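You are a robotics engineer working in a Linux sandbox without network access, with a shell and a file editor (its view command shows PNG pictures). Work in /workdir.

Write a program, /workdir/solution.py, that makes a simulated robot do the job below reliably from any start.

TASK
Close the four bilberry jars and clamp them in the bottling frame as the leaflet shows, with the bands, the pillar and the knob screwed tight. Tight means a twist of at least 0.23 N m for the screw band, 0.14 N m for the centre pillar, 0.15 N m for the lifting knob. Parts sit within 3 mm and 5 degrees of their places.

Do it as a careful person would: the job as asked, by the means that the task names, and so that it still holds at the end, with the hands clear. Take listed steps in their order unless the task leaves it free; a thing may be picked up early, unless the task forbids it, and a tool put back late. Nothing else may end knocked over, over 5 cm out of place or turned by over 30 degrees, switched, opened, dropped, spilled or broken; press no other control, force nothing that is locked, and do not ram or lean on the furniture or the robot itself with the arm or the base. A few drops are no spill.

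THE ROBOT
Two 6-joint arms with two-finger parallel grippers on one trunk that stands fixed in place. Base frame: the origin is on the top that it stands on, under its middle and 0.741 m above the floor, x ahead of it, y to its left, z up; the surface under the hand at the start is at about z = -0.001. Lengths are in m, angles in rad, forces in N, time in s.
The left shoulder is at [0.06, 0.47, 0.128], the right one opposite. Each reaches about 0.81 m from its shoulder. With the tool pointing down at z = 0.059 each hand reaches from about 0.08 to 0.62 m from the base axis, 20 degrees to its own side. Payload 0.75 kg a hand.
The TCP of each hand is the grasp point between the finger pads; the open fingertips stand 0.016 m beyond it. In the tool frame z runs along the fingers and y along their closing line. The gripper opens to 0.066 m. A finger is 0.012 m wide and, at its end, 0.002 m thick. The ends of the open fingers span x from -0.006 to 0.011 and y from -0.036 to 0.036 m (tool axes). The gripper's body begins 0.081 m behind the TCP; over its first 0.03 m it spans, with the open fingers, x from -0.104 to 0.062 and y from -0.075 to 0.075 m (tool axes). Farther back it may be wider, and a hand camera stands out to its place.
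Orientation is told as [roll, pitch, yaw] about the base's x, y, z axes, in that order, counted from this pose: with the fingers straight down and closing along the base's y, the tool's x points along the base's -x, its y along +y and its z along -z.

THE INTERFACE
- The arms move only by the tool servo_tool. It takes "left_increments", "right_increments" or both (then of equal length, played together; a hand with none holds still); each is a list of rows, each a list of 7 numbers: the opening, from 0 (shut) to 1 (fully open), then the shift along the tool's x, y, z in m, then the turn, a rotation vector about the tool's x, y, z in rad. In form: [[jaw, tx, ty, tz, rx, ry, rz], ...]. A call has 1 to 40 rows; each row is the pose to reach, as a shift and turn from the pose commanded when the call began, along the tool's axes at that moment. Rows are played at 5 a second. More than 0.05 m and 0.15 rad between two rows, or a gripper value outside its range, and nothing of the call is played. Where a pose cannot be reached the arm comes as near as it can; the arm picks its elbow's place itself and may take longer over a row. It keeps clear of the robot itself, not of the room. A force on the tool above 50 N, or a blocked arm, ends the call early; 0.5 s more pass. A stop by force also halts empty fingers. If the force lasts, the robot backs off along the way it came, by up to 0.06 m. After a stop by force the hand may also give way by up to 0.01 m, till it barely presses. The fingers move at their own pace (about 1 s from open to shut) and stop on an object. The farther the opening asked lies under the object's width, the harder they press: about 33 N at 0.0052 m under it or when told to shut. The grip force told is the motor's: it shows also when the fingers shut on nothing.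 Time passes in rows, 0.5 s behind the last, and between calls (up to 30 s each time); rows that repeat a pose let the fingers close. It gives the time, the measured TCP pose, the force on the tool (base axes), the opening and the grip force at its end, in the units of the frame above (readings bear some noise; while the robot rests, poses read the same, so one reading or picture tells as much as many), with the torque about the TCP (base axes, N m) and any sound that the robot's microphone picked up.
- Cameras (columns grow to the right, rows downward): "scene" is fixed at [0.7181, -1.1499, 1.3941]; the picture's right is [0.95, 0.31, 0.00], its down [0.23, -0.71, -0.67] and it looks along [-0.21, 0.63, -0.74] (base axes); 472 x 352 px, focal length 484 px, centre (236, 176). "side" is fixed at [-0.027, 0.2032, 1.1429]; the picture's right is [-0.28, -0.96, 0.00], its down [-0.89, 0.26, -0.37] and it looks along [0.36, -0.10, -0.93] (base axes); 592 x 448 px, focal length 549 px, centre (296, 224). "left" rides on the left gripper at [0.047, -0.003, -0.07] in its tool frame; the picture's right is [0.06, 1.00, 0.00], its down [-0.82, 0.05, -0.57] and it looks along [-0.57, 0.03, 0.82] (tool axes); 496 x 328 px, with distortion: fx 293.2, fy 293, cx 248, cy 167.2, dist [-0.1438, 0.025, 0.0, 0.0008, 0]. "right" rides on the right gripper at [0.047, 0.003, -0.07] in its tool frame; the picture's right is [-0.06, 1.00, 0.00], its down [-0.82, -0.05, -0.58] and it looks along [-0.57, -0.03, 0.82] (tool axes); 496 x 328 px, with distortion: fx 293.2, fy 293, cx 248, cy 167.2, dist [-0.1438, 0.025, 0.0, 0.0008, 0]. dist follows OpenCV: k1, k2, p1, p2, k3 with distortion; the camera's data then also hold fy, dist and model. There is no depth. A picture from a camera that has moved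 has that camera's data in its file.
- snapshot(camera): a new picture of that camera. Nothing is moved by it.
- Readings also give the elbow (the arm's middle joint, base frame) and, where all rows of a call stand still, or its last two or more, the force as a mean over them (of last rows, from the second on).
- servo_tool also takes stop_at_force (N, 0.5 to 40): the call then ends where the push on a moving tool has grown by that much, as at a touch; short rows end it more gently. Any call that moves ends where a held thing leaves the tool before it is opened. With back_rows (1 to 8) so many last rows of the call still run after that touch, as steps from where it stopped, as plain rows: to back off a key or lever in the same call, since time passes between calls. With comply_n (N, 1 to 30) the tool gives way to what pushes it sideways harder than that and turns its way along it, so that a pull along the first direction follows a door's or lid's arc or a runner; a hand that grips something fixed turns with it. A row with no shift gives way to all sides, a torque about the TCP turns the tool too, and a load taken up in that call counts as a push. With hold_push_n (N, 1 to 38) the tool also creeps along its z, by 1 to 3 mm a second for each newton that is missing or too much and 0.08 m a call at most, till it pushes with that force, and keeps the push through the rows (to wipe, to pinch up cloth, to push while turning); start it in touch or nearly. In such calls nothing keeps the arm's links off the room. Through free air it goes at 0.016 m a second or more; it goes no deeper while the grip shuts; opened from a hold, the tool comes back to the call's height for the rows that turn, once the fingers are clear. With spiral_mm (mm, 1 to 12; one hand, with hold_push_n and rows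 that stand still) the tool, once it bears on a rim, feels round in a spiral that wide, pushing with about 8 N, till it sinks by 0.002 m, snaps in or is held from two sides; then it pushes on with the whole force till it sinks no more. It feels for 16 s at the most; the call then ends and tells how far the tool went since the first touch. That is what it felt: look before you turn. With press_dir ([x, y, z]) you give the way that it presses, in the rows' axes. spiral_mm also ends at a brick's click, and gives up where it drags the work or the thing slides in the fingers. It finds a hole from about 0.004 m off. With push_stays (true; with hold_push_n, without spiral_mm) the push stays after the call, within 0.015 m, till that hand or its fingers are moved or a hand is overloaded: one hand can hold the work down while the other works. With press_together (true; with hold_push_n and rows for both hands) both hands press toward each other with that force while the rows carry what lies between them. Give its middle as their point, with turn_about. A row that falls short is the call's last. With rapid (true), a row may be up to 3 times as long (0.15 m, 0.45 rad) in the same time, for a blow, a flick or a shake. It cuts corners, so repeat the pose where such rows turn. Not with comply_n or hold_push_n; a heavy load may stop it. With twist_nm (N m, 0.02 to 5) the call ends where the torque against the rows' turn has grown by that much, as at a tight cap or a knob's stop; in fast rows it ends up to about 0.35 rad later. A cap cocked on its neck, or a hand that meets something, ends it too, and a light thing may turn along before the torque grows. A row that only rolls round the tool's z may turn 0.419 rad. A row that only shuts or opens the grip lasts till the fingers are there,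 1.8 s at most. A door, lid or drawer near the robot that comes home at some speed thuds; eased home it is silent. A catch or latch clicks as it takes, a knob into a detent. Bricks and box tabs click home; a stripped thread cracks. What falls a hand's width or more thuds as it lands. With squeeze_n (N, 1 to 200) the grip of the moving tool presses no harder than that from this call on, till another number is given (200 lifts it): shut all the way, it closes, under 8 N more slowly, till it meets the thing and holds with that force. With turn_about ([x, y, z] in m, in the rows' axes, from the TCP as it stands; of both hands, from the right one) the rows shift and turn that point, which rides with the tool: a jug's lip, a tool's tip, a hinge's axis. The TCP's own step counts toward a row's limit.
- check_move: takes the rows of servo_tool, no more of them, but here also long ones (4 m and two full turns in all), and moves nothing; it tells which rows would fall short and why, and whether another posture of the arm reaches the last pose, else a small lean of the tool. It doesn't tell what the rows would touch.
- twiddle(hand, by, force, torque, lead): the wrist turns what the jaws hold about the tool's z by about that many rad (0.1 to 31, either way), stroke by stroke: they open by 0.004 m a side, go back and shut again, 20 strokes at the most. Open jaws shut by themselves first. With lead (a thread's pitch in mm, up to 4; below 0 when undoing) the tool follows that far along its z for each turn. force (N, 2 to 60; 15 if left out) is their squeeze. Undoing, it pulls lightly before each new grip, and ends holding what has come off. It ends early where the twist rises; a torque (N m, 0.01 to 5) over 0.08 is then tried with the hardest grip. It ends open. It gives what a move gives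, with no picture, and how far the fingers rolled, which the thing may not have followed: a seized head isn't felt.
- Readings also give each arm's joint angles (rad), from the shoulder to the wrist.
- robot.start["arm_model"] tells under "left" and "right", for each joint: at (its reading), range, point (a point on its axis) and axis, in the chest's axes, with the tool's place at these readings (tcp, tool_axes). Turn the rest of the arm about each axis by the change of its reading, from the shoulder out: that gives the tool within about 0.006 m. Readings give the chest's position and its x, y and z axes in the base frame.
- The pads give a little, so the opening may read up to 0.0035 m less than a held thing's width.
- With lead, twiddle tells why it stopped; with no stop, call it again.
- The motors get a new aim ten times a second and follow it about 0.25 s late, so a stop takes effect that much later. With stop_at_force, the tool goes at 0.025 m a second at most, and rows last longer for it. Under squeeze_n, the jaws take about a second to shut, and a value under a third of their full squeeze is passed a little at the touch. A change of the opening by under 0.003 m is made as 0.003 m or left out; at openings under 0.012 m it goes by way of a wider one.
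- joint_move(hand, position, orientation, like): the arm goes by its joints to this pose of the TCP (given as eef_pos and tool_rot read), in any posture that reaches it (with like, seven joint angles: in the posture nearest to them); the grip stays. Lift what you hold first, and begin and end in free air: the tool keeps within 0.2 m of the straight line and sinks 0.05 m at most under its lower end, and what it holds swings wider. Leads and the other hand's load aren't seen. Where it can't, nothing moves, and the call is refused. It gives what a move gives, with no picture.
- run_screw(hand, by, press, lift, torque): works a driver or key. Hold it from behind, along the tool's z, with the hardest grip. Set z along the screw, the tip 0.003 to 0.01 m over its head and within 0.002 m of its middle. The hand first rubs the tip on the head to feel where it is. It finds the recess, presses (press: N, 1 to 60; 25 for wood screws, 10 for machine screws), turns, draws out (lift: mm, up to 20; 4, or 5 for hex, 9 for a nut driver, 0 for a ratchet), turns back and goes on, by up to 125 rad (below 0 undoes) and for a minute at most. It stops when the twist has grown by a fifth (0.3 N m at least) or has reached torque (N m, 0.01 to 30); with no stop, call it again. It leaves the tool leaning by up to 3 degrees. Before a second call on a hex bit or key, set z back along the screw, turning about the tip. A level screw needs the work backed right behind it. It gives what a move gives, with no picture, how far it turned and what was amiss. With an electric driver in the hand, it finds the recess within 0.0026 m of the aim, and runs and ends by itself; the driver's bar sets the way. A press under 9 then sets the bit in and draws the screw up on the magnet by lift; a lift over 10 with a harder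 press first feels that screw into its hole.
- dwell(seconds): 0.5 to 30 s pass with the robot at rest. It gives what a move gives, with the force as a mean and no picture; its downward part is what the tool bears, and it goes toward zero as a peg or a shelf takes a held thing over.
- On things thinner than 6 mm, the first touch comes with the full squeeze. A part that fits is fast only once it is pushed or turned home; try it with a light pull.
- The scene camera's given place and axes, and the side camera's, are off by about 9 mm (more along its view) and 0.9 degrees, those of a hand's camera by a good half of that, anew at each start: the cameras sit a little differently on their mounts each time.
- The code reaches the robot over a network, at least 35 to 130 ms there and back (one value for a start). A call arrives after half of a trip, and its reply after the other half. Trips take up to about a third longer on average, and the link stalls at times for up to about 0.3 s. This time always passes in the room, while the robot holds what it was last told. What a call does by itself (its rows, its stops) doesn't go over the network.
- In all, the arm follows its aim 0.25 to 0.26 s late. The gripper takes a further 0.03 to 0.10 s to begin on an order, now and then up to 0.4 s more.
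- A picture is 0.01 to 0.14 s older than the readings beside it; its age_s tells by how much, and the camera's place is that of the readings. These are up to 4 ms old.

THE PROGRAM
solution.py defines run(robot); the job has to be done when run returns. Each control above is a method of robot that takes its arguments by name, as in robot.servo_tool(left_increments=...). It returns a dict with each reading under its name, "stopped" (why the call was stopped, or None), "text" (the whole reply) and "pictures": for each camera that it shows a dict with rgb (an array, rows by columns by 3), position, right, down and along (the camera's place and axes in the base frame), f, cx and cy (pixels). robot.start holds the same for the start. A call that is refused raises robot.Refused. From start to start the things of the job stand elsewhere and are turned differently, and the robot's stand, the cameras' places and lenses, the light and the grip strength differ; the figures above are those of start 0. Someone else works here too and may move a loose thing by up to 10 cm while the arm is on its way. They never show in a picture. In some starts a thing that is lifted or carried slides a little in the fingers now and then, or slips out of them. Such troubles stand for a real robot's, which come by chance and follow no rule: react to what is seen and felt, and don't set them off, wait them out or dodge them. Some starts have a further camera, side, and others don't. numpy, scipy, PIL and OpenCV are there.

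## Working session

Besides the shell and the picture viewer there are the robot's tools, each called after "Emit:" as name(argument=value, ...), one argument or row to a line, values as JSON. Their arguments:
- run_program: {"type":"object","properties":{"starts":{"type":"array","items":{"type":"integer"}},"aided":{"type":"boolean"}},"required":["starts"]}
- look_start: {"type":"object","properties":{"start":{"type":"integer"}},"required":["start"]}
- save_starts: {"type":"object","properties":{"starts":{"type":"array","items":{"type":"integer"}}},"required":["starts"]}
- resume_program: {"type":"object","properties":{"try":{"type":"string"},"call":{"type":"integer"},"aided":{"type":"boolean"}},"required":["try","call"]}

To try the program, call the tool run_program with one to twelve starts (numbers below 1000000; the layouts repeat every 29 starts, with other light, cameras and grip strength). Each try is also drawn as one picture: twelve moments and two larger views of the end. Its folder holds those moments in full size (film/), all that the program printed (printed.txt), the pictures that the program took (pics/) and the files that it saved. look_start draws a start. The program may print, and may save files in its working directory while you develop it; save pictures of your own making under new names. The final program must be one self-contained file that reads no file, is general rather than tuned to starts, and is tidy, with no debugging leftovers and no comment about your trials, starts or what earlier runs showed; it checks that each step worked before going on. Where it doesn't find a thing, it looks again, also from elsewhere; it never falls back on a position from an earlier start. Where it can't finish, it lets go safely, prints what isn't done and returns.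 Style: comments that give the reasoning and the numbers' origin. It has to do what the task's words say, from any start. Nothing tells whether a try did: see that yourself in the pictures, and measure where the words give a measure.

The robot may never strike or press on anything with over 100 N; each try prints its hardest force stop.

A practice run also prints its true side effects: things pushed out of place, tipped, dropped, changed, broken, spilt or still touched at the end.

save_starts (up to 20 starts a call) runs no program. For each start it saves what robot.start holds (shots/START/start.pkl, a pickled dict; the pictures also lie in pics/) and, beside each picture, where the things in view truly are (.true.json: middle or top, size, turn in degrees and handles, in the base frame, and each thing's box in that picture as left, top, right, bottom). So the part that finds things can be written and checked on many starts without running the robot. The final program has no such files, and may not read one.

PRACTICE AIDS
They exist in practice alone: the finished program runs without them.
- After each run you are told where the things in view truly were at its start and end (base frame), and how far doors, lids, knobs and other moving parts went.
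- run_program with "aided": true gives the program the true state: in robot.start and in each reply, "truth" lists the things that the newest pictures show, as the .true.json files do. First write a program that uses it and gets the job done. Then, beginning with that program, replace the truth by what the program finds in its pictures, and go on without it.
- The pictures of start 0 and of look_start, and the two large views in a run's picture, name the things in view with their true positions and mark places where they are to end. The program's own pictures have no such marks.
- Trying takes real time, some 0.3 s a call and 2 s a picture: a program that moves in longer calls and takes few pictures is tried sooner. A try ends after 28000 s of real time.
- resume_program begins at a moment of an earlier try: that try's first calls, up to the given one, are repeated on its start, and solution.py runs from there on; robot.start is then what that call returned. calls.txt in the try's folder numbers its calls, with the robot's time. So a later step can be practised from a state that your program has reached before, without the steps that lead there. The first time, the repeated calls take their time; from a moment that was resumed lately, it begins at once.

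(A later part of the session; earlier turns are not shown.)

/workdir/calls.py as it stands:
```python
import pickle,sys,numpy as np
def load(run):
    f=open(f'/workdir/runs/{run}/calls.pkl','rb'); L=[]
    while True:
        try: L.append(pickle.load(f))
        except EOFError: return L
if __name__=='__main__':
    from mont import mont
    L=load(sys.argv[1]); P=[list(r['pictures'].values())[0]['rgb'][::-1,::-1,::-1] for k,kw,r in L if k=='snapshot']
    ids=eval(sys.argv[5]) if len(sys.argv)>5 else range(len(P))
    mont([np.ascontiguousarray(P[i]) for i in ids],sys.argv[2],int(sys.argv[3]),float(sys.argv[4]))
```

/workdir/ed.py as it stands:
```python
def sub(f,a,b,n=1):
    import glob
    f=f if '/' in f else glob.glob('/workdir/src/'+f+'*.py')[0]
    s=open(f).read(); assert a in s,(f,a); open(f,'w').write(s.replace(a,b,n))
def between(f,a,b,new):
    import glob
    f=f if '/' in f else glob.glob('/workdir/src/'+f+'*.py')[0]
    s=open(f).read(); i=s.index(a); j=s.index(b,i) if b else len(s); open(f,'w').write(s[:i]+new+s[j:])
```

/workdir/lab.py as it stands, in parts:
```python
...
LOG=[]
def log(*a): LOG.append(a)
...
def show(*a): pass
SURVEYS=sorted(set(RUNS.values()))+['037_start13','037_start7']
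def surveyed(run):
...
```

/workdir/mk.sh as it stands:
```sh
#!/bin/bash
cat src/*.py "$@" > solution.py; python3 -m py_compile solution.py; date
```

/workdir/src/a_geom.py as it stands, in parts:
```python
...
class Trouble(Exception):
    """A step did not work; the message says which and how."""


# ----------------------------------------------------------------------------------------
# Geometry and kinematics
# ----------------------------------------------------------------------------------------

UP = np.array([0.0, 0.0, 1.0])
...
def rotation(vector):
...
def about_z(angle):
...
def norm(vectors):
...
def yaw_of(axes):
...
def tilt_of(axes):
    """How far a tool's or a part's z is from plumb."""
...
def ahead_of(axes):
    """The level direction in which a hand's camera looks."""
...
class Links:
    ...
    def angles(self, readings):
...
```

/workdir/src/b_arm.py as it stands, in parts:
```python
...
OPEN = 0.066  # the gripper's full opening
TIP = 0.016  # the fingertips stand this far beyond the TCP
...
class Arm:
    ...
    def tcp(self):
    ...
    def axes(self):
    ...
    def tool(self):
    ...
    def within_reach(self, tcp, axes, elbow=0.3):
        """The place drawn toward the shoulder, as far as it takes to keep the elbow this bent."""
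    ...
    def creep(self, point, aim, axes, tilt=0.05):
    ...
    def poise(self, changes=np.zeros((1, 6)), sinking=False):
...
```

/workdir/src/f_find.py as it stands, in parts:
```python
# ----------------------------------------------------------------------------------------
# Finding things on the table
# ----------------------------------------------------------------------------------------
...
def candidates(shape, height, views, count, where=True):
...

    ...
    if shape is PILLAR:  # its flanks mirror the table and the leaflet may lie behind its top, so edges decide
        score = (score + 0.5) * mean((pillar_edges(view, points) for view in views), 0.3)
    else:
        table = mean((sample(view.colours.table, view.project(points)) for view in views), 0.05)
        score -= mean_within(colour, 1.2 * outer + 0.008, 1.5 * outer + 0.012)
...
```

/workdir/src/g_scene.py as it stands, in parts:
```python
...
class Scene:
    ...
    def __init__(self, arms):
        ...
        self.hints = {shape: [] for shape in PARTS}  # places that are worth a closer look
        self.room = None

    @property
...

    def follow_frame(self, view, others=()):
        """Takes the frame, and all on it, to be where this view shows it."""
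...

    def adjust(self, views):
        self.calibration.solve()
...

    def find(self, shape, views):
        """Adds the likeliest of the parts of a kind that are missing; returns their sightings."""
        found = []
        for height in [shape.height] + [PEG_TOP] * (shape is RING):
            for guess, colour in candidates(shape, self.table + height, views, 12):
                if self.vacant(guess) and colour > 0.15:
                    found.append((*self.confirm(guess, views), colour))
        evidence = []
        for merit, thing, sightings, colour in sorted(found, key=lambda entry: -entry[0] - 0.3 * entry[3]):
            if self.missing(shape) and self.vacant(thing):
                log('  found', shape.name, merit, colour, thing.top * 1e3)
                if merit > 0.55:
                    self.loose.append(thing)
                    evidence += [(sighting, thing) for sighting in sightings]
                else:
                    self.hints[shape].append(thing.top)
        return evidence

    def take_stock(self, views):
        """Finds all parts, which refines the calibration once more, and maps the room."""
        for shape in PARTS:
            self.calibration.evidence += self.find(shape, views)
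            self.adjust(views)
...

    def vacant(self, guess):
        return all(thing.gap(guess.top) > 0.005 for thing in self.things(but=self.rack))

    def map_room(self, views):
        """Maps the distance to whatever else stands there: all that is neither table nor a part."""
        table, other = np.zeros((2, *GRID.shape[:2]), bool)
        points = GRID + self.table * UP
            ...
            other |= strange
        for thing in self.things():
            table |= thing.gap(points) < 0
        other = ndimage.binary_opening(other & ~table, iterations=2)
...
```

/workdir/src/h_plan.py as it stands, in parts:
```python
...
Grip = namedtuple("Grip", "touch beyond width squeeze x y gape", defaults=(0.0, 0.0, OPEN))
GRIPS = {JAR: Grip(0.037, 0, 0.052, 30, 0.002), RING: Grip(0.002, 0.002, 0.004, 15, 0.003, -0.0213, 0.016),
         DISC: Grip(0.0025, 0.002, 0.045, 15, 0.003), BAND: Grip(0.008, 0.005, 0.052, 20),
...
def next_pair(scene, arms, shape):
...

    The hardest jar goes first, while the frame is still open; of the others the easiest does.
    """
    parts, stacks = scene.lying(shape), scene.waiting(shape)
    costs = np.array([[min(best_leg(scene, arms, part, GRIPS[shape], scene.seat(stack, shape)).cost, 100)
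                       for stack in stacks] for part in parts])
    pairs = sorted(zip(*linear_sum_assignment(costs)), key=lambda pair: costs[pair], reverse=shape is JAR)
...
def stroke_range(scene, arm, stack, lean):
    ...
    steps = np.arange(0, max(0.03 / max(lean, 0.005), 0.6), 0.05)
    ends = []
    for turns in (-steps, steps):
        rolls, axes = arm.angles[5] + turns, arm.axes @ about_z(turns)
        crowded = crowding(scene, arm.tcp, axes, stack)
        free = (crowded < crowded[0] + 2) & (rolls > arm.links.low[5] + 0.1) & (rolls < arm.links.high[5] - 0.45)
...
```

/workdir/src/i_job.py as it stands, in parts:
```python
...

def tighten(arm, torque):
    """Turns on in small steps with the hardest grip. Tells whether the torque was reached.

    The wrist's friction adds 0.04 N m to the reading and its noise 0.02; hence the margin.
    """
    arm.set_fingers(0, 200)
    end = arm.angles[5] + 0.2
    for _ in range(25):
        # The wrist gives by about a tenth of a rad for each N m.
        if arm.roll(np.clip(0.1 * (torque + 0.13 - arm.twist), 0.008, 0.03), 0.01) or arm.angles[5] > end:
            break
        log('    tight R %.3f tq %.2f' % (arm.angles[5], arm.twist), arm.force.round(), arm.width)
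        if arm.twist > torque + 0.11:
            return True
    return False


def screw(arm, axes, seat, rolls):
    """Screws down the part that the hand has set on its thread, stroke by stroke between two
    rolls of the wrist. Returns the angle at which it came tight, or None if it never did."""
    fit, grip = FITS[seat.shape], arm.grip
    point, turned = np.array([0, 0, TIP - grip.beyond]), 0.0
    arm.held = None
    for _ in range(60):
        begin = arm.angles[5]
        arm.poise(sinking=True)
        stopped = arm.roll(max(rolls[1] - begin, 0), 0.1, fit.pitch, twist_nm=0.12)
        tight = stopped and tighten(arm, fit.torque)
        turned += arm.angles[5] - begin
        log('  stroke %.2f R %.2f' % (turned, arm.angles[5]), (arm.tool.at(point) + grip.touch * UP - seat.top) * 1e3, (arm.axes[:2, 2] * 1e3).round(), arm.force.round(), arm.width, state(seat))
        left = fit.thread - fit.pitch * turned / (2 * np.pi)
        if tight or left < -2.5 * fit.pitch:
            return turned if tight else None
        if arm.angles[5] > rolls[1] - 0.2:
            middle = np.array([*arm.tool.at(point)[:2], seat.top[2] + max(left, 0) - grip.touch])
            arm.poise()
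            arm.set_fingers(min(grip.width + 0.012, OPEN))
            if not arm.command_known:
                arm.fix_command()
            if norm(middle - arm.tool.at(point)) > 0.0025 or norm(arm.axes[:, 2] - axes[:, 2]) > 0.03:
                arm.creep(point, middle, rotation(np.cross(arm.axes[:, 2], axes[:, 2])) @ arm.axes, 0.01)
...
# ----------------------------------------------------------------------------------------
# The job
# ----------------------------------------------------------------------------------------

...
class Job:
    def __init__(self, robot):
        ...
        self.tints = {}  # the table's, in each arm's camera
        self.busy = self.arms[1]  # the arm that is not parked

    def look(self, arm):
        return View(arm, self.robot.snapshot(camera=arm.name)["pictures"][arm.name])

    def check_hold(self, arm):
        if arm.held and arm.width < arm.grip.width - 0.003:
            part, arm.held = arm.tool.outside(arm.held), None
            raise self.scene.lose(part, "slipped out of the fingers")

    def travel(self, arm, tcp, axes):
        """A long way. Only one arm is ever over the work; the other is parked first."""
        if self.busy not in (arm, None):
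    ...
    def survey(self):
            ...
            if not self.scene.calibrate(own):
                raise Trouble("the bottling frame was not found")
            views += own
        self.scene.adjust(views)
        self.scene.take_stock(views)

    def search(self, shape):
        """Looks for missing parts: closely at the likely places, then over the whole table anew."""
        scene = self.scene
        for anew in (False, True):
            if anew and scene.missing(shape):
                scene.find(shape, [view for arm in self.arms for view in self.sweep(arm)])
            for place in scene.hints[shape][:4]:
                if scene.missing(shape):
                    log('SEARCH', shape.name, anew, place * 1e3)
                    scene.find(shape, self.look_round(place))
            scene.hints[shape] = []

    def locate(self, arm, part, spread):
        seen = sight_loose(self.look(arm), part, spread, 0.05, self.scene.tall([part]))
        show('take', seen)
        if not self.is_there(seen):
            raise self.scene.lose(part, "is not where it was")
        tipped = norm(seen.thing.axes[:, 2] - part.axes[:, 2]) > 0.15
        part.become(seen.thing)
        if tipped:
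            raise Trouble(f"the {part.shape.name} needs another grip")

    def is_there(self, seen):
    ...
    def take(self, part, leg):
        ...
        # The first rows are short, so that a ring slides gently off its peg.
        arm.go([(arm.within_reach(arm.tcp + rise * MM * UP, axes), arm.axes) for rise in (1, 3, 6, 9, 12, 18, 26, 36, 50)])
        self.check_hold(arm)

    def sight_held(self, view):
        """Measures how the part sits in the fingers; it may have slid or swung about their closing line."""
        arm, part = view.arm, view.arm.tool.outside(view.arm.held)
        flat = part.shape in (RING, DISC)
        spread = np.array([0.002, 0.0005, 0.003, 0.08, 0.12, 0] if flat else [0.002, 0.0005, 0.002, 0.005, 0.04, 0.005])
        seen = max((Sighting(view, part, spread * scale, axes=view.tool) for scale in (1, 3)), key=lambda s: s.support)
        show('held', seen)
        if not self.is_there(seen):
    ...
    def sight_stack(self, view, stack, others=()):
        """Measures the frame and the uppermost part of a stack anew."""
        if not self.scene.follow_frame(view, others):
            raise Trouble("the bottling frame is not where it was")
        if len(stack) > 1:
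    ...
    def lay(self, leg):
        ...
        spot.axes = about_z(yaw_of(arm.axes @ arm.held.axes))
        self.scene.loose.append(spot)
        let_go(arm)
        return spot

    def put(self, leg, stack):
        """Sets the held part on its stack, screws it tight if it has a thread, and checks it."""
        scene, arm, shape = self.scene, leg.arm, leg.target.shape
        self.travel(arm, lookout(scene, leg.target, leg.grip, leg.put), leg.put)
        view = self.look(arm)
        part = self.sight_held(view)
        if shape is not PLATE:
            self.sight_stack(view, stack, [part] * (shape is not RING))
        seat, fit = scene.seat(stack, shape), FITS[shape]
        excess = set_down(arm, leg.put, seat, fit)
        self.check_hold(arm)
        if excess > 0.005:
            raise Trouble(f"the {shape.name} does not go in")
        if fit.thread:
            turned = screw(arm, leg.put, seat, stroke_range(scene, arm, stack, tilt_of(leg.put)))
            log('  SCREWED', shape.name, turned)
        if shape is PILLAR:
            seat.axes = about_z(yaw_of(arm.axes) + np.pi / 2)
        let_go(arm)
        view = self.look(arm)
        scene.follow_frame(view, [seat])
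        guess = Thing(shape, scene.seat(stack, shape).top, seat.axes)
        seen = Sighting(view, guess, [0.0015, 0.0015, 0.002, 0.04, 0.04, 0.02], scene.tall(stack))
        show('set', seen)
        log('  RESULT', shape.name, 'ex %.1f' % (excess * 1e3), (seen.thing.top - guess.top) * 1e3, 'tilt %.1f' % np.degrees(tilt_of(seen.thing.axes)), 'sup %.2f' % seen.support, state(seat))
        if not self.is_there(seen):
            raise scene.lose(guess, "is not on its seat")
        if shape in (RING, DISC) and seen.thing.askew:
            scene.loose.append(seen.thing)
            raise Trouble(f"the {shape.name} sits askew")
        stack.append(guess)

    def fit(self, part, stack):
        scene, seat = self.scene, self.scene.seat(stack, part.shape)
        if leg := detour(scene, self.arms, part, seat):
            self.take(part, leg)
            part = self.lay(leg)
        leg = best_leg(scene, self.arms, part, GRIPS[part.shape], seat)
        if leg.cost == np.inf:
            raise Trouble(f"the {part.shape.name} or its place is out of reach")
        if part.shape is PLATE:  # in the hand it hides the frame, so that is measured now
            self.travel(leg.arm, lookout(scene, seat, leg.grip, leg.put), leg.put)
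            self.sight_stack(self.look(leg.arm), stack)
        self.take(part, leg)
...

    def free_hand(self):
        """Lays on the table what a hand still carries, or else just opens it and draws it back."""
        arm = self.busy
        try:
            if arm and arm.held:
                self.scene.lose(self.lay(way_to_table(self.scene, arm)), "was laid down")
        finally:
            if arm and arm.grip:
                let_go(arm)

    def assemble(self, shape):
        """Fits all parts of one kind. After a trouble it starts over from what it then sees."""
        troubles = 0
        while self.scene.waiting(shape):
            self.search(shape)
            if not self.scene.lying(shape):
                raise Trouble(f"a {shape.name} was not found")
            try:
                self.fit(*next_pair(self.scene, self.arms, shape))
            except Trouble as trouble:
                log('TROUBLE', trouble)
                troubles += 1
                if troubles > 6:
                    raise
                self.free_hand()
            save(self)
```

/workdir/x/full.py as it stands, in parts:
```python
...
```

```bash
cd /workdir && python3 - <<'E'
from lab import *
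L=load('037_start1')
for i in range(76,94):
    k,kw,r=L[i]
    if 'left_eef_pos' not in r: print(i,k); continue
    p=np.array(r['left_eef_pos']); t=min([t for t in r['truth'] if 'jar' in t['name']],key=lambda t:norm((np.array(t['centre'])-p)[:2]))
    print(i,len(kw.get('left_increments',[])),(p*1e3).round(),r['left_gripper_width'],r['left_grasp_force'],r['left_wrist_force'],((np.array(t['centre'])-p)*1e3).round(),t['tilt'])
E
grep -h "held" runs/037*/log.txt | grep -v "ring\|servo" | sed 's/  */ /g' | cut -d' ' -f4- | sort -k2,3 | cut -c1-110; grep -h -i "tq\|torq" runs/033*/log.txt | cut -c1-70 | tail -5
```

```text
76 9 [503. 387.  65.] 0.0661 0.0 [0.4, 0.4, -0.3] [ -2.   0. -29.] 0
77 9 [503. 387.  65.] 0.0661 0.1 [-2.3, 1.1, -0.6] [ -2.   0. -29.] 0
78 5 [502. 386.  58.] 0.0661 0.1 [-5.6, 0.0, 1.6] [ -1.   1. -22.] 0
79 2 [502. 387.  58.] 0.0661 0.1 [1.0, 0.5, -1.0] [ -1.  -0. -22.] 0
80 2 [502. 387.  58.] 0.0517 23.0 [-0.6, -0.9, 0.6] [ -1.   1. -22.] 0
81 10 [501. 388. 100.] 0.0517 22.8 [0.7, -0.2, -7.8] [ -2.   1. -22.] 1
82 22 [286. 110. 180.] 0.0517 23.2 [1.3, -3.0, 2.0] [  5.   9. -30.] 2
83 snapshot
84 10 [294.  41. 113.] 0.0454 22.5 [0.5, -0.8, 1.8] [  5.   8. -42.] 0
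85 3 [294.  41. 109.] 0.0454 22.6 [0.7, -1.4, 1.8] [  6.   8. -42.] 1
86 9 [295.  40. 109.] 0.0454 22.5 [-0.5, 0.2, -3.2] [  5.   9. -42.] 1
87 5 [295.  41. 101.] 0.0454 22.7 [-2.4, 4.2, -2.8] [  5.   9. -42.] 0
88 5 [294.  41.  92.] 0.0454 22.3 [-2.3, 3.1, -0.9] [  6.   9. -42.] 0
89 3 [294.  41.  92.] 0.0454 22.5 [-1.1, 3.0, -0.6] [  6.   9. -42.] 0
90 5 [295.  39.  84.] 0.0454 23.0 [2.8, -2.4, 18.6] [  5.   9. -41.] 0
91 2 [295.  39.  85.] 0.0454 23.0 [-1.0, 1.5, -5.0] [  5.  10. -42.] 0
92 2 [294.  39.  85.] 0.0533 0.0 [-0.1, -0.4, -3.4] [  6.  10. -42.] 0
93 6 [295.  40. 134.] 0.0533 0.0 [-0.3, -0.3, -5.8] [  5.   9. -91.] 0
held centre pillar sup 0.74 seen 0.76 d [-0.03 0.26 0.09] [-0.38 5.36 -0.72]
held glass disc sup 0.74 seen 0.82 d [ 0.27 0.02 -0.75] [-3.97 -4.29 0. ]
held glass disc sup 0.83 seen 0.79 d [ 0.06 -0.38 0.62] [-14.16 -48.92 0. ]
held glass disc sup 0.86 seen 0.78 d [-0.38 0.07 0.78] [ -8.31 -31.66 -0. ]
held glass disc sup 0.87 seen 0.79 d [ 1.48 -0.03 -1.57] [ 1.9 -13.11 0. ]
held glass disc sup 0.90 seen 0.79 d [ 0.56 0.11 -0.25] [ 8.29 -35.94 -0. ]
held glass disc sup 0.90 seen 0.79 d [-1.55 0.16 -0.11] [ 12.89 -18.61 0. ]
held glass disc sup 0.90 seen 0.82 d [-0.35 0.02 0.38] [ 7.57 -2. -0. ]
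held glass disc sup 1.00 seen 0.84 d [ 0.14 0.05 -0.17] [ 1.42 7.47 -0. ]
3 held jar sup 0.67 seen 0.96 d [ 0.06 -0.33 0.33] [ 2.18 -9.07 -2.32]
3 held jar sup 0.75 seen 0.96 d [0.05 1.17 0.23] [ 3.54 -0.69 -0.46]
5 held jar sup 0.74 seen 0.88 d [ 0.64 -0.15 -0.09] [ -0.51 -12.4 -0.81]
5 held jar sup 0.74 seen 0.96 d [-0.68 0.3 5.6 ] [ 6.59 19.32 0.92]
9 held jar sup 0.68 seen 0.97 d [ 0.15 -0.34 0.5 ] [-1.57 -7.71 0.14]
held jar sup 0.58 seen 0.89 d [-0.04 -0.87 0.43] [-0.61 -9.25 -0.31]
held jar sup 0.66 seen 0.97 d [-0.33 0.21 0.22] [-0.07 -7.95 -1.08]
held jar sup 0.67 seen 0.97 d [-0.2 -0.41 -0.02] [ 1.43 -1.01 -0.13]
held jar sup 0.69 seen 0.96 d [ 0.25 0.27 -0.55] [ 1.42 -6.11 0.28]
held jar sup 0.70 seen 0.97 d [-0.09 0.53 -0.25] [ 1.35 -5.87 -0.03]
held jar sup 0.71 seen 0.96 d [ 0.21 -0.51 0.41] [-10.03 -7.99 14.37]
held jar sup 0.72 seen 0.96 d [ 0.24 0.25 -0.3 ] [-1.4 -4.07 1. ]
held jar sup 0.73 seen 0.96 d [ 0.49 -0.13 0.03] [ 2.83 -6.36 -1.72]
held jar sup 0.74 seen 0.96 d [-0.01 -0.62 0.02] [ 0.54 -4.99 0.76]
held jar sup 0.75 seen 0.97 d [ 0.43 -0.11 -0.57] [-2.35 -1.28 -0.47]
held jar sup 0.77 seen 0.97 d [ 0.51 0.61 -0.39] [-1.54 -1.64 -1.58]
held jar sup 0.81 seen 0.97 d [ 0.1 0.26 -0.29] [-2.61 -4.33 -0.43]
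held jar sup 0.84 seen 0.96 d [ 0.27 0.41 -0.39] [-2.47 -6.62 -1.83]
held keeper plate sup 0.70 seen 0.51 d [ 0.25 0.02 -0.11] [-0.11 -2.18 0.03]
held lifting knob sup 0.65 seen 0.88 d [ 4.54 0.55 -1.07] [ -2.35 -276.8 -0.66]
held screw band sup 0.66 seen 0.96 d [ 0.09 0.52 -0.57] [ 1.54 -1.5 0.15]
held screw band sup 0.68 seen 0.96 d [ 0.06 0.39 -0.38] [ 4.85 -4.01 0.29]
held screw band sup 0.69 seen 0.93 d [ 0.23 0.24 -1.09] [-1.32 -2.85 0.03]
held screw band sup 0.69 seen 0.93 d [-0.19 0.18 -1.04] [-0.38 -2.53 0.01]
held screw band sup 0.70 seen 0.93 d [0.3 0.3 0.43] [3.89 4.38 0.99]
held screw band sup 0.76 seen 0.93 d [ 0.61 0.27 -0.55] [ 5.59 11.55 0.04]
held screw band sup 0.76 seen 0.95 d [ 0.19 0.02 -0.41] [-0.38 0.03 -0.01]
held screw band sup 0.77 seen 0.96 d [ 0.55 0.19 -0.23] [0.39 8.45 0.08]
520 stroke R 1.37 tq -0.19 [-0.06  0.39  7.77] [-0.  0.  0.] 0.0382 18
521 open R 1.35 tq -0.01 [-0.06  0.6   7.47] [ 0. -1.  0.] 0.0502 0 | 
525   tight R -2.59 tq 0.22 [-0.15 -0.    7.31] [ 1. -1.  1.] 0.0391 1
526   tight R -2.58 tq 0.27 [-0.16 -0.    7.33] [-3.  4.  0.] 0.0391 1
527 end R -2.56 tq -0.00 [-0.16 -0.    7.33] [-2.  3. -2.] 0.05 0.1 | 
```

```bash
cd /workdir; python3 mont.py /tmp/m.jpg 3 0.5 runs/037_start2/seen/{139,140,142,144}.jpg $(grep -h "held jar" runs/037_start1/log.txt | head -2 | awk '{printf "runs/037_start1/seen/%03d.jpg ",$3}'); grep -h "R .* tq" runs/033*/log.txt | awk '$6>0.15' | cut -c1-40 | tr '\n' ';'
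```

```text
417   tight R -2.60 tq 0.21 [-0.68  1.21;418   tight R -2.58 tq 0.18 [-0.58  1.31;419   tight R -2.56 tq 0.18 [-0.58  1.31;420   tight R -2.53 tq 0.18 [-0.58  1.31;421   tight R -2.52 tq 0.22 [-0.58  1.21;423   tight R -2.48 tq 0.16 [-0.58  1.31;424   tight R -2.45 tq 0.16 [-0.58  1.31;432   tight R -2.60 tq 0.22 [-0.58  0.51;433   tight R -2.58 tq 0.34 [-0.68  0.71;525   tight R -2.59 tq 0.22 [-0.15 -0.  ;526   tight R -2.58 tq 0.27 [-0.16 -0.  ;
```

View /tmp/m.jpg

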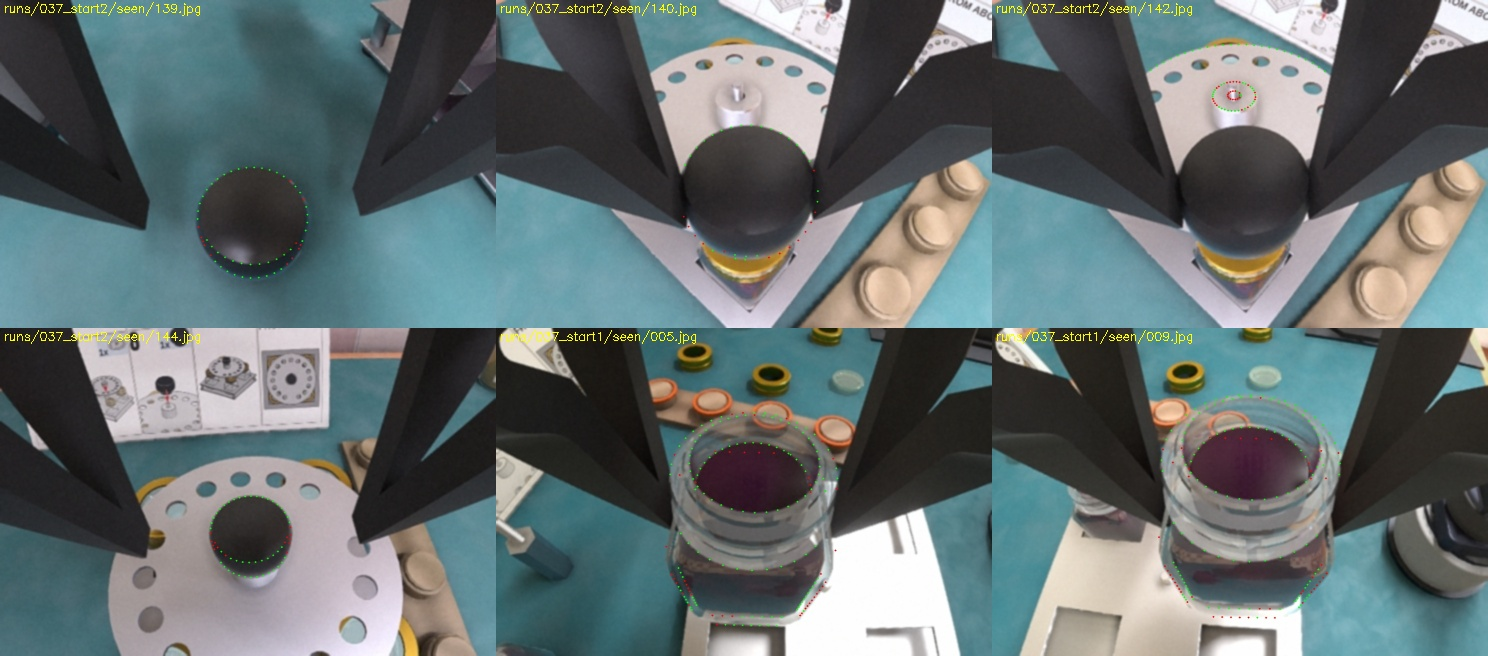

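```bash
cd /workdir
python3 - <<'E'
from ed import *
sub('f','''        score = (score + 0.5) * mean((pillar_edges(view, points) for view in views), 0.3)
''','''        score = (score + 0.5) * mean((pillar_edges(view, points) for view in views), 0.3)
        score *= mean_within(bare_table(height - shape.height, views).astype(float), 0.015, 0.03) > 0.5
''')
sub('g',"        self.room = None\n","        self.top = self.room = None  # maps: the table's top, and the distance to what else stands on it\n")
between('g','    def follow_frame','    def adjust','''    def follow_frame(self, view, others=(), shift=0.002):
        """Takes the frame, and all on it, to be where this view shows it. Tells whether it does."""
        level = Thing(FRAME, [*self.frame.top[:2], self.table + FRAME.height], about_z(yaw_of(self.frame.axes)))
        if shift > 0.002:
            level = Sighting(view, level, standing(shift, 8 * shift), others).thing
        load = [level.outside(self.frame.inside(thing)) for stack in self.stacks for thing in stack[1:]]
        sighting = Sighting(view, level, [0.002, 0.002, 0.001, 0.003, 0.003, 0.01], [*load, *self.loose, *others])
        show('frame', sighting)
        if sighting.support < 0.5 or sighting.seen < 0.1:
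            return False
        for thing in sum(self.stacks, []):
            thing.become(sighting.thing.outside(self.frame.inside(thing)))
        self.frame.become(sighting.thing)
        return True

''')
between('g','    def find','    def take_stock','''    def find(self, shape, views):
        """Adds the likeliest of the parts of a kind that are missing; returns their sightings."""
        guesses = [(self.seat(stack, shape), 1) for stack in self.waiting(shape) if stack]
        for height in [shape.height] + [PEG_TOP] * (shape is RING):
            guesses += candidates(shape, self.table + height, views, 12, self.top)
        found = [(*self.confirm(guess, views), colour) for guess, colour in guesses if colour > 0.15 and self.vacant(guess)]
        evidence = []
        for merit, thing, sightings, colour in sorted(found, key=lambda entry: -entry[0] - 0.3 * entry[3]):
            if self.missing(shape) and self.vacant(thing):
                if merit > 0.3: log('  found', shape.name, merit, colour, thing.top * 1e3)
                if merit > 0.55 and any(coloured_share(sighting.view, thing) > 0.3 for sighting in sightings):
                    self.loose.append(thing)
                    evidence += [(sighting, thing) for sighting in sightings]
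                elif merit or self.frame.gap(thing.top) > 0:
                    self.hints[shape].append(thing.top)
        return evidence

''')
sub('g','''and maps the room."""
''','''and maps the room."""
        self.top = table_top(bare_table(self.table, views))
''')
between('g','    def vacant','    def map_room','''    def vacant(self, guess):
        """Whether a part could be there: beside or on top of all known things."""
        return all(thing.gap(guess.top) > 0.005 or (thing not in self.loose and thing.top[2] < guess.top[2] - 0.0005)
                   for thing in self.things(but=self.rack))

''')
between('g','        table, other = np.zeros','        for thing in self.things():\n            table','''        table, other = bare_table(self.table, views), np.zeros(GRID.shape[:2], bool)
        points = GRID + self.table * UP
        for view in views:
            strange = view.shows(points) & ~table
            strange[strange] = ~np.any([thing.hides(points[strange], view.eye, 0.01) for thing in self.things()], 0)
            other |= strange
''')
sub('h','JAR: Grip(0.037,','JAR: Grip(0.044,')
sub('h','''    ends = []
    for turns''','''    hand, ends = HAND.copy(), []
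    hand[HAND[:, 2] > -0.05, 1] -= np.sign(HAND[HAND[:, 2] > -0.05, 1]) * max(OPEN - arm.width - 0.012, 0) / 2
    for turns''')
sub('h','crowded = crowding(scene, arm.tcp, axes, stack)','crowded = crowding(scene, arm.tcp, axes, stack, hand)')
between('i','def tighten','# ------------------------------------------------------------------------------------\n'[:20]+'-'*70+'\n# The job','''def tighten(arm, torque):
    """Turns on in small steps with the hardest grip, well past a torque or till the pads slip.
    Tells whether the torque was passed; the wrist's own friction adds up to 0.06 N m to the reading."""
    arm.set_fingers(0, 200)
    goal, end, most = 1.4 * torque + 0.06, arm.angles[5] + 0.25, 0.0
    for _ in range(25):
        # The wrist gives by about a tenth of a rad for each N m.
        stopped = arm.roll(np.clip(0.1 * (goal + 0.02 - arm.twist), 0.008, 0.03), 0.01)
        most = max(most, arm.twist)
        log('    tight R %.3f tq %.2f' % (arm.angles[5], arm.twist), arm.force.round(), arm.width)
        if stopped or most > goal or arm.angles[5] > end:
            break
    return most > 1.1 * torque + 0.06


def grip_anew(arm, axes, top, first_roll):
    """Opens, rolls the wrist back and shuts again on a part that stands on its thread."""
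    grip, point = arm.grip, np.array([0, 0, TIP - arm.grip.beyond])
    # The grip has drawn the hand onto the part's axis, so that is where it stays.
    middle = np.array([*arm.tool.at(point)[:2], top - grip.touch])
    for _ in range(3):
        arm.poise()
        arm.set_fingers(min(grip.width + 0.012, OPEN))
        if not arm.command_known:
            arm.fix_command()
        if norm((middle - arm.tool.at(point)) * [1, 1, 0.6]) > 0.0025 or norm(arm.axes[:, 2] - axes[:, 2]) > 0.03:
            arm.creep(point, middle, rotation(np.cross(arm.axes[:, 2], axes[:, 2])) @ arm.axes, 0.01)
            arm.centre(point, middle, MM)
        # Sixths of a turn bring the pads back on the pillar's flats.
        arm.roll(-np.pi / 3 * max((arm.angles[5] - first_roll) // (np.pi / 3), 0), 0.4)
        arm.lower(point, middle[2])
        arm.set_fingers(0, grip.squeeze)
        if abs(arm.width - grip.width) < 0.004:
            return True
        log('  REGRIP', arm.width)
        middle[2] -= 0.002
    return False


def screw(arm, axes, seat, rolls):
    """Screws down the part that the hand has set on its thread, stroke by stroke between two
    rolls of the wrist. It has to come tight at the thread's end, neither before nor never."""
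    fit, held, turned = FITS[seat.shape], arm.held, 0.0
    whole = 2 * np.pi * fit.thread / fit.pitch
    arm.held = None  # whatever happens now, it must not be carried off
    for _ in range(80):
        begin = arm.angles[5]
        arm.poise(sinking=True)
        stopped = arm.roll(max(rolls[1] - begin, 0), 0.1, fit.pitch, twist_nm=0.12)
        if stopped and turned + arm.angles[5] - begin < 0.6 * whole:
            # It binds early, as when cocked; turned back a little, it finds its thread.
            log('  BINDS')
            arm.roll(max(rolls[0] - arm.angles[5], -0.8), 0.1, fit.pitch)
        elif stopped and tighten(arm, fit.torque):
            log('  SCREWED', seat.shape.name, turned + arm.angles[5] - begin, arm.twist, (arm.tcp[2] - TIP + arm.grip.beyond + arm.grip.touch - seat.top[2]) * 1e3)
            return
        turned += arm.angles[5] - begin
        log('  stroke %.2f R %.2f' % (turned, arm.angles[5]), (arm.tool.at([0, 0, TIP - arm.grip.beyond]) + arm.grip.touch * UP - seat.top) * 1e3, (arm.axes[:2, 2] * 1e3).round(), arm.force.round(), arm.width, state(seat))
        if turned > 2 * whole + 4 * np.pi:
            arm.held = held
            raise Trouble(f"the {seat.shape.name} does not take its thread")
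        if not grip_anew(arm, axes, seat.top[2] + fit.thread * max(1 - turned / whole, 0), rolls[0]):
            break
    raise Stuck(f"the {seat.shape.name} could not be screwed home")


''')
sub('a','''which and how."""
''','''which and how."""


class Stuck(Exception):
    """The job cannot go on; the message says why."""
''')
between('i','    def check_hold','    def travel','''    def check_hold(self, arm):
        """Fingers that have lost a part either meet or do not press."""
        if arm.held and arm.grip is not CRADLE and (arm.width < 0.0015 or arm.pinch < 3):
            part, arm.held = arm.tool.outside(arm.held), None
            raise self.scene.lose(part, "slipped out of the fingers")

''')
between('i','    def search','    def locate','''    def search(self, shape):
        """Looks for missing parts: closely at the likely places, then over the whole table anew."""
        scene = self.scene
        for anew in (False, True):
            if anew and scene.missing(shape):
                scene.find(shape, [view for arm in self.arms for view in self.sweep(arm)])
            self.follow_hints(shape)

    def follow_hints(self, shape):
        for place in self.scene.hints[shape][:4]:
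            if self.scene.missing(shape):
                log('SEARCH', shape.name, False, place * 1e3)
                self.scene.find(shape, self.look_round(place))
        self.scene.hints[shape] = []

    def find_frame(self):
        """Looks for the frame from three sides, in case that it has been moved."""
        found = [self.scene.follow_frame(view) or self.scene.follow_frame(view, shift=0.04)
                 for view in self.look_round(self.scene.frame.top)]
        self.frame_lost = not any(found)

''')
sub('i','''        self.scene.take_stock(views)
''','''        self.scene.take_stock(views)
        self.follow_hints(PILLAR)  # it is needed late, but unseen it could be knocked over
''')
sub('i','raise Trouble("the bottling frame was not found")','raise Stuck("the bottling frame was not found")')
sub('i','''is not parked
''','''is not parked
        self.frame_lost = False
''')
sub('i','''36, 50)])
        self.check_hold(arm)
''','''36, 50)])
        self.check_hold(arm)
        if abs(arm.width - grip.width) > 0.004:
            arm.lower(PADS, aim[2])
            arm.held = None
            raise scene.lose(part, "slid in the fingers")
''')
between('i','        spread = np.array([0.002, 0.0005, 0.003','        show(\'held','''        swing = 0.01 if part.shape is KNOB else 0.04  # its few, soft edges cannot tell a lean
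        spread = np.array([0.002, 0.0005, 0.003, 0.08, 0.12, 0] if flat else [0.002, 0.0005, 0.002, 0.005, swing, 0.005])
        slide = np.eye(6)[2] * arm.grip.touch / 4
        seen = Sighting(view, part, spread, axes=view.tool)
        slid = Sighting(view, part.moved(-slide), 3 * spread + slide / 2, axes=view.tool)
        seen = slid if slid.support > seen.support + 0.08 else seen
''')
sub('i','''        if not self.scene.follow_frame(view, others):
            raise''','''        self.frame_lost = not (self.scene.follow_frame(view, others) or self.scene.follow_frame(view, others, 0.008))
        if self.frame_lost:
            raise''')
sub('i','''        self.scene.loose.append(spot)
        let_go(arm)
        return spot
''','''        self.scene.loose.append(spot)
        if arm.grip is CRADLE:
            self.shed_ring(arm, spot)
        let_go(arm)
        return spot

    def shed_ring(self, arm, ring):
        """A cradled ring may stay wedged on one finger, 1 cm up; a light squeeze springs it free."""
        arm.poise()
        for squeeze in (0.04, 0.037, 0.034, 0.03):
            arm.set_fingers(OPEN)
            seen = Sighting(self.look(arm), ring, [0.005, 0.005, 0.005, 0.02, 0.02, 0])
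            show('shed', seen)
            if seen.support > 0.5 and seen.thing.top[2] < ring.top[2] + 0.005:
                ring.top[:2] = seen.thing.top[:2]
                return
            log('  WEDGED')
            arm.set_fingers(squeeze)
''')
between('i','        excess = set_down(arm, leg.put','    def fit','''        excess = set_down(arm, leg.put, seat, fit)
        self.check_hold(arm)
        if excess > 0.005:
            raise Trouble(f"the {shape.name} does not go in")
        if fit.thread:
            screw(arm, leg.put, seat, stroke_range(scene, arm, stack, tilt_of(leg.put)))
        if shape is PILLAR:
            seat.axes = about_z(yaw_of(arm.axes) + np.pi / 2)
        let_go(arm)
        log('  ex %.1f' % (excess * 1e3))
        # A part that came tight at its thread's end is home; the others are looked at.
        stack.append(seat if fit.thread else self.inspect(arm, stack, shape))
        log('  PUT', shape.name, state(seat))

    def inspect(self, arm, stack, shape):
        """Returns the part on its seat if it shows there, home and level; in doubt it looks twice."""
        for second in (False, True):
            if second:
                arm.line(arm.within_reach(arm.tcp + 0.02 * UP - 0.04 * ahead_of(arm.axes), arm.axes), arm.axes)
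            view = self.look(arm)
            self.scene.follow_frame(view, [self.scene.seat(stack, shape)])
            seat = self.scene.seat(stack, shape)
            seen = Sighting(view, seat, [0.0015, 0.0015, 0.002, 0.04, 0.04, 0.02], self.scene.tall(stack))
            show('set', seen)
            log('  RESULT', shape.name, (seen.thing.top - seat.top) * 1e3, 'tilt %.1f' % np.degrees(tilt_of(seen.thing.axes)), 'sup %.2f' % seen.support, state(seat))
            off = seen.thing.top - seat.top
            if self.is_there(seen) and not seen.thing.askew and norm(off[:2]) < 0.0035 and off[2] < 0.003:
                return seat
        if not self.is_there(seen):
            raise self.scene.lose(seat, "is not on its seat")
        self.scene.loose.append(seen.thing)
        raise Trouble(f"the {shape.name} sits askew")

''')
between('i','    def free_hand',None,'''    def free_hand(self):
        """Lays on the table what a hand still carries, or else just opens it and draws it back."""
        arm = self.busy
        try:
            if arm and arm.held:
                self.scene.lose(self.lay(way_to_table(self.scene, arm)), "was laid down")
        except Trouble:
            if arm.held:
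                raise
        if arm and arm.grip:
            let_go(arm)

    def assemble(self, shape):
        """Fits all parts of one kind. After a trouble it starts over from what it then sees."""
        scene, troubles = self.scene, 0
        while scene.waiting(shape):
            try:
                if self.frame_lost:
                    self.find_frame()
                if scene.hints[shape] or not scene.lying(shape):
                    self.search(shape)
                if not scene.lying(shape):
                    raise Stuck(f"a {shape.name} was not found")
                self.fit(*next_pair(scene, self.arms, shape))
            except Trouble as trouble:
                log('TROUBLE', trouble)
                troubles += 1
                if troubles > 10:
                    raise
                self.free_hand()
            save(self)


''')
sub('h','''    parts, stacks = scene.lying(shape), scene.waiting(shape)
''','''    parts, stacks = scene.lying(shape), scene.waiting(shape)
    parts = [part for part in parts if scene.frame.gap(part.top) < 0] or parts
''')
sub('h','of the others the easiest does.\n','of the others the easiest does.\n    What lies loose on the frame is in the way, and so goes before all.\n')
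sub('./lr',"if 'RESULT' in l:","if 'PUT' in l:"); sub('./lr',"l.split(' ex ')","l.split(' | ')")
sub('./lr',"    if 'DONE'","    for w in('BINDS','REGRIP','WEDGED'):\n        if w in l: o.append(w.lower()+n)\n    if 'DONE'")
E
cat > /tmp/a.py <<'E'
from lab import *
for run in SURVEYS[-5:]:
    sc,arms,V=surveyed(run); t0=time.time(); LOG.clear(); sc.take_stock(V)
    print(run,'%.0fs'%(time.time()-t0),[sc.missing(s) for s in PARTS],[(l[1],round(l[2],2)) for l in LOG if l[2]<.62],[(h*1e3).round() for h in sc.hints[PILLAR][:1]],flush=True)
    f0=Thing(FRAME,sc.frame.top,sc.frame.axes); rng=np.random.default_rng(1); o=[]
    for v in [v for v in V if v.shows(f0.at(FRAME.edges(UP)[0])).mean()>.5][:6]:
        sc.frame.become(f0.moved(np.r_[about_z(rng.uniform(0,7))[:,0]*.08,0,0,rng.normal()*.3])); ok=sc.follow_frame(v,shift=.04); o.append((ok,int(norm(sc.frame.top-f0.top)*1e3)))
    print(o)
E
python3 - < /tmp/a.py; grep -h "SEE.*frame" runs/037*/log.txt | awk '{print $8,$10}' | sort -n | head -12 | tr '\n' ';'
```

```text
008_start3 22s [1, 0, 0, 0, 0, 0, 0] [('jar', np.float64(0.51)), ('centre pillar', np.float64(0.59))] []
[(True, 3), (True, 3), (True, 3), (True, 3), (True, 3), (True, 4)]
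008_start5 20s [0, 0, 0, 0, 0, 0, 0] [] []
[(True, 0), (True, 0), (True, 1), (True, 1), (True, 1), (True, 1)]
008_start8 18s [0, 3, 3, 1, 0, 0, 0] [('sealing ring', np.float64(0.56)), ('sealing ring', np.float64(0.46)), ('sealing ring', np.float64(0.43)), ('sealing ring', np.float64(0.32)), ('glass disc', np.float64(0.58)), ('glass disc', np.float64(0.53)), ('glass disc', np.float64(0.54)), ('glass disc', np.float64(0.44)), ('screw band', np.float64(0.53))] []
[(True, 10), (True, 11), (True, 11), (True, 10), (True, 10), (True, 10)]
037_start13 19s [0, 0, 0, 0, 0, 0, 0] [] []
[(True, 5), (True, 5), (True, 4), (True, 13), (True, 5), (True, 4)]
037_start7 18s [0, 0, 0, 0, 0, 0, 0] [('jar', np.float64(0.62))] []
[(True, 4), (True, 4), (True, 4), (True, 3), (True, 2), (True, 3)]
0.00 0.00;0.00 0.06;0.14 0.17;0.63 0.32;0.67 0.22;0.73 0.39;0.74 0.27;0.76 0.12;0.76 0.14;0.76 0.16;0.76 0.67;0.80 0.16;
```

```bash
cd /workdir && rm /tmp/cal_*; sed -i 's/SURVEYS\[-5:\]/SURVEYS[-5:-1]/; s/round(l\[2\],2)/"%.2f"%l[2]/' /tmp/a.py; python3 - < /tmp/a.py; rm /tmp/cal_*; grep "SEE.*frame.*sup 0.[01]" runs/037*/log.txt | cut -c1-100
cat >> x/dev.py <<'E'
def which(robot):
    for s in range(40):
        d=_pk.load(open('/workdir/shots/%d/start.pkl'%s,'rb'))
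        if all(norm(np.array(d[k])-robot.start[k])<.002 for k in('left_eef_pos','right_eef_pos')): return s
def overtighten(arm,torque,_t=tighten):
    if not _t(arm,torque): return False
    for by,n in ((-.01,22),(.015,45)):
        T=[]
        for i in range(n):
            arm.roll(by,.01); T.append('%.3f:%.2f'%(arm.angles[5],arm.twist))
        log('OVER',arm.pinch,' '.join(T))
    return True
E
cat > x/r.py <<'E'
def run(robot):
    global tighten
    s=which(robot); job=Job(Rec(robot))
    if s in(2,5):
        tighten=overtighten; job.survey()
        for k in job.scene.stacks[:4]:
            for sh in (JAR,RING,DISC,BAND)[k is job.scene.stacks[0]:4-(k is job.scene.stacks[0])]: k.append(job.scene.seat(k,sh))
        k=job.scene.stacks[0]; del k[1:]
        for sh in (JAR,RING,DISC,BAND):
            job.fit(*next_pair(job.scene,job.arms,sh))
        work(job)
    else: work(job,True)
E
./mk.sh x/dev.py x/full.py x/r.py
```

```text
008_start3 19s [1, 0, 0, 0, 0, 0, 0] [('jar', '0.51'), ('centre pillar', '0.57')] []
[(True, 0), (True, 0), (True, 0), (True, 0), (True, 0), (True, 0)]
008_start5 19s [0, 0, 0, 0, 0, 0, 0] [] []
[(True, 0), (True, 0), (True, 17), (True, 0), (True, 0), (True, 0)]
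008_start8 17s [0, 0, 0, 0, 0, 0, 0] [] []
[(True, 0), (True, 0), (True, 0), (True, 0), (True, 0), (True, 0)]
037_start13 19s [0, 0, 0, 0, 0, 0, 0] [] []
[(True, 0), (True, 0), (True, 0), (True, 0), (True, 1), (True, 1)]
runs/037_start13/log.txt:167 SEE 24 frame bottling frame sup 0.00 seen 0.06 d [0. 0. 0.] [0. 0. 0.]
runs/037_start2/log.txt:906 SEE 134 frame bottling frame sup 0.00 seen 0.00 d [0. 0. 0.] [0. 0. 0.]
runs/037_start2/log.txt:1049 SEE 143 frame bottling frame sup 0.14 seen 0.17 d [ 0.45 -2.21  0.34] [
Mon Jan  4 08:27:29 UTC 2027
```

```bash
cd /workdir && python3 - <<'E'
from ed import *
sub('g','''where this view shows it. Tells whether it does."""''','''where this view shows it.
        Tells whether it was found; None if too little of its place is in sight to tell."""''')
sub('g','''        if sighting.support < 0.5 or sighting.seen < 0.1:
            return False
''','''        if sighting.seen < 0.1:
            return None
        if sighting.support < 0.6:
            return False
''')
between('i','        self.frame_lost = not (self.scene','    def lay','''        missed = self.scene.follow_frame(view, others) is False and not self.scene.follow_frame(view, others, 0.008)
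        if len(stack) > 1:
            guess = self.scene.seat(stack, stack[-1].shape)
            guess.shape = MOUTH if guess.shape is JAR else guess.shape
            seen = Sighting(view, guess, standing(MM), others)
            show('target', seen)
            if seen.support > 0.5 and seen.seen > 0.5:
                stack[-1].become(seen.thing)
                return
        if missed:
            self.frame_lost = True
            raise Trouble("the bottling frame is not where it was")

''')
sub('./x/r.py','''            for sh in (JAR,RING,DISC,BAND)[k is job.scene.stacks[0]:4-(k is job.scene.stacks[0])]: k''','''            for sh in (JAR,RING,DISC,BAND): k''')
E
./mk.sh x/dev.py x/full.py x/r.py
```

```text
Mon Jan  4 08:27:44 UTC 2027
```

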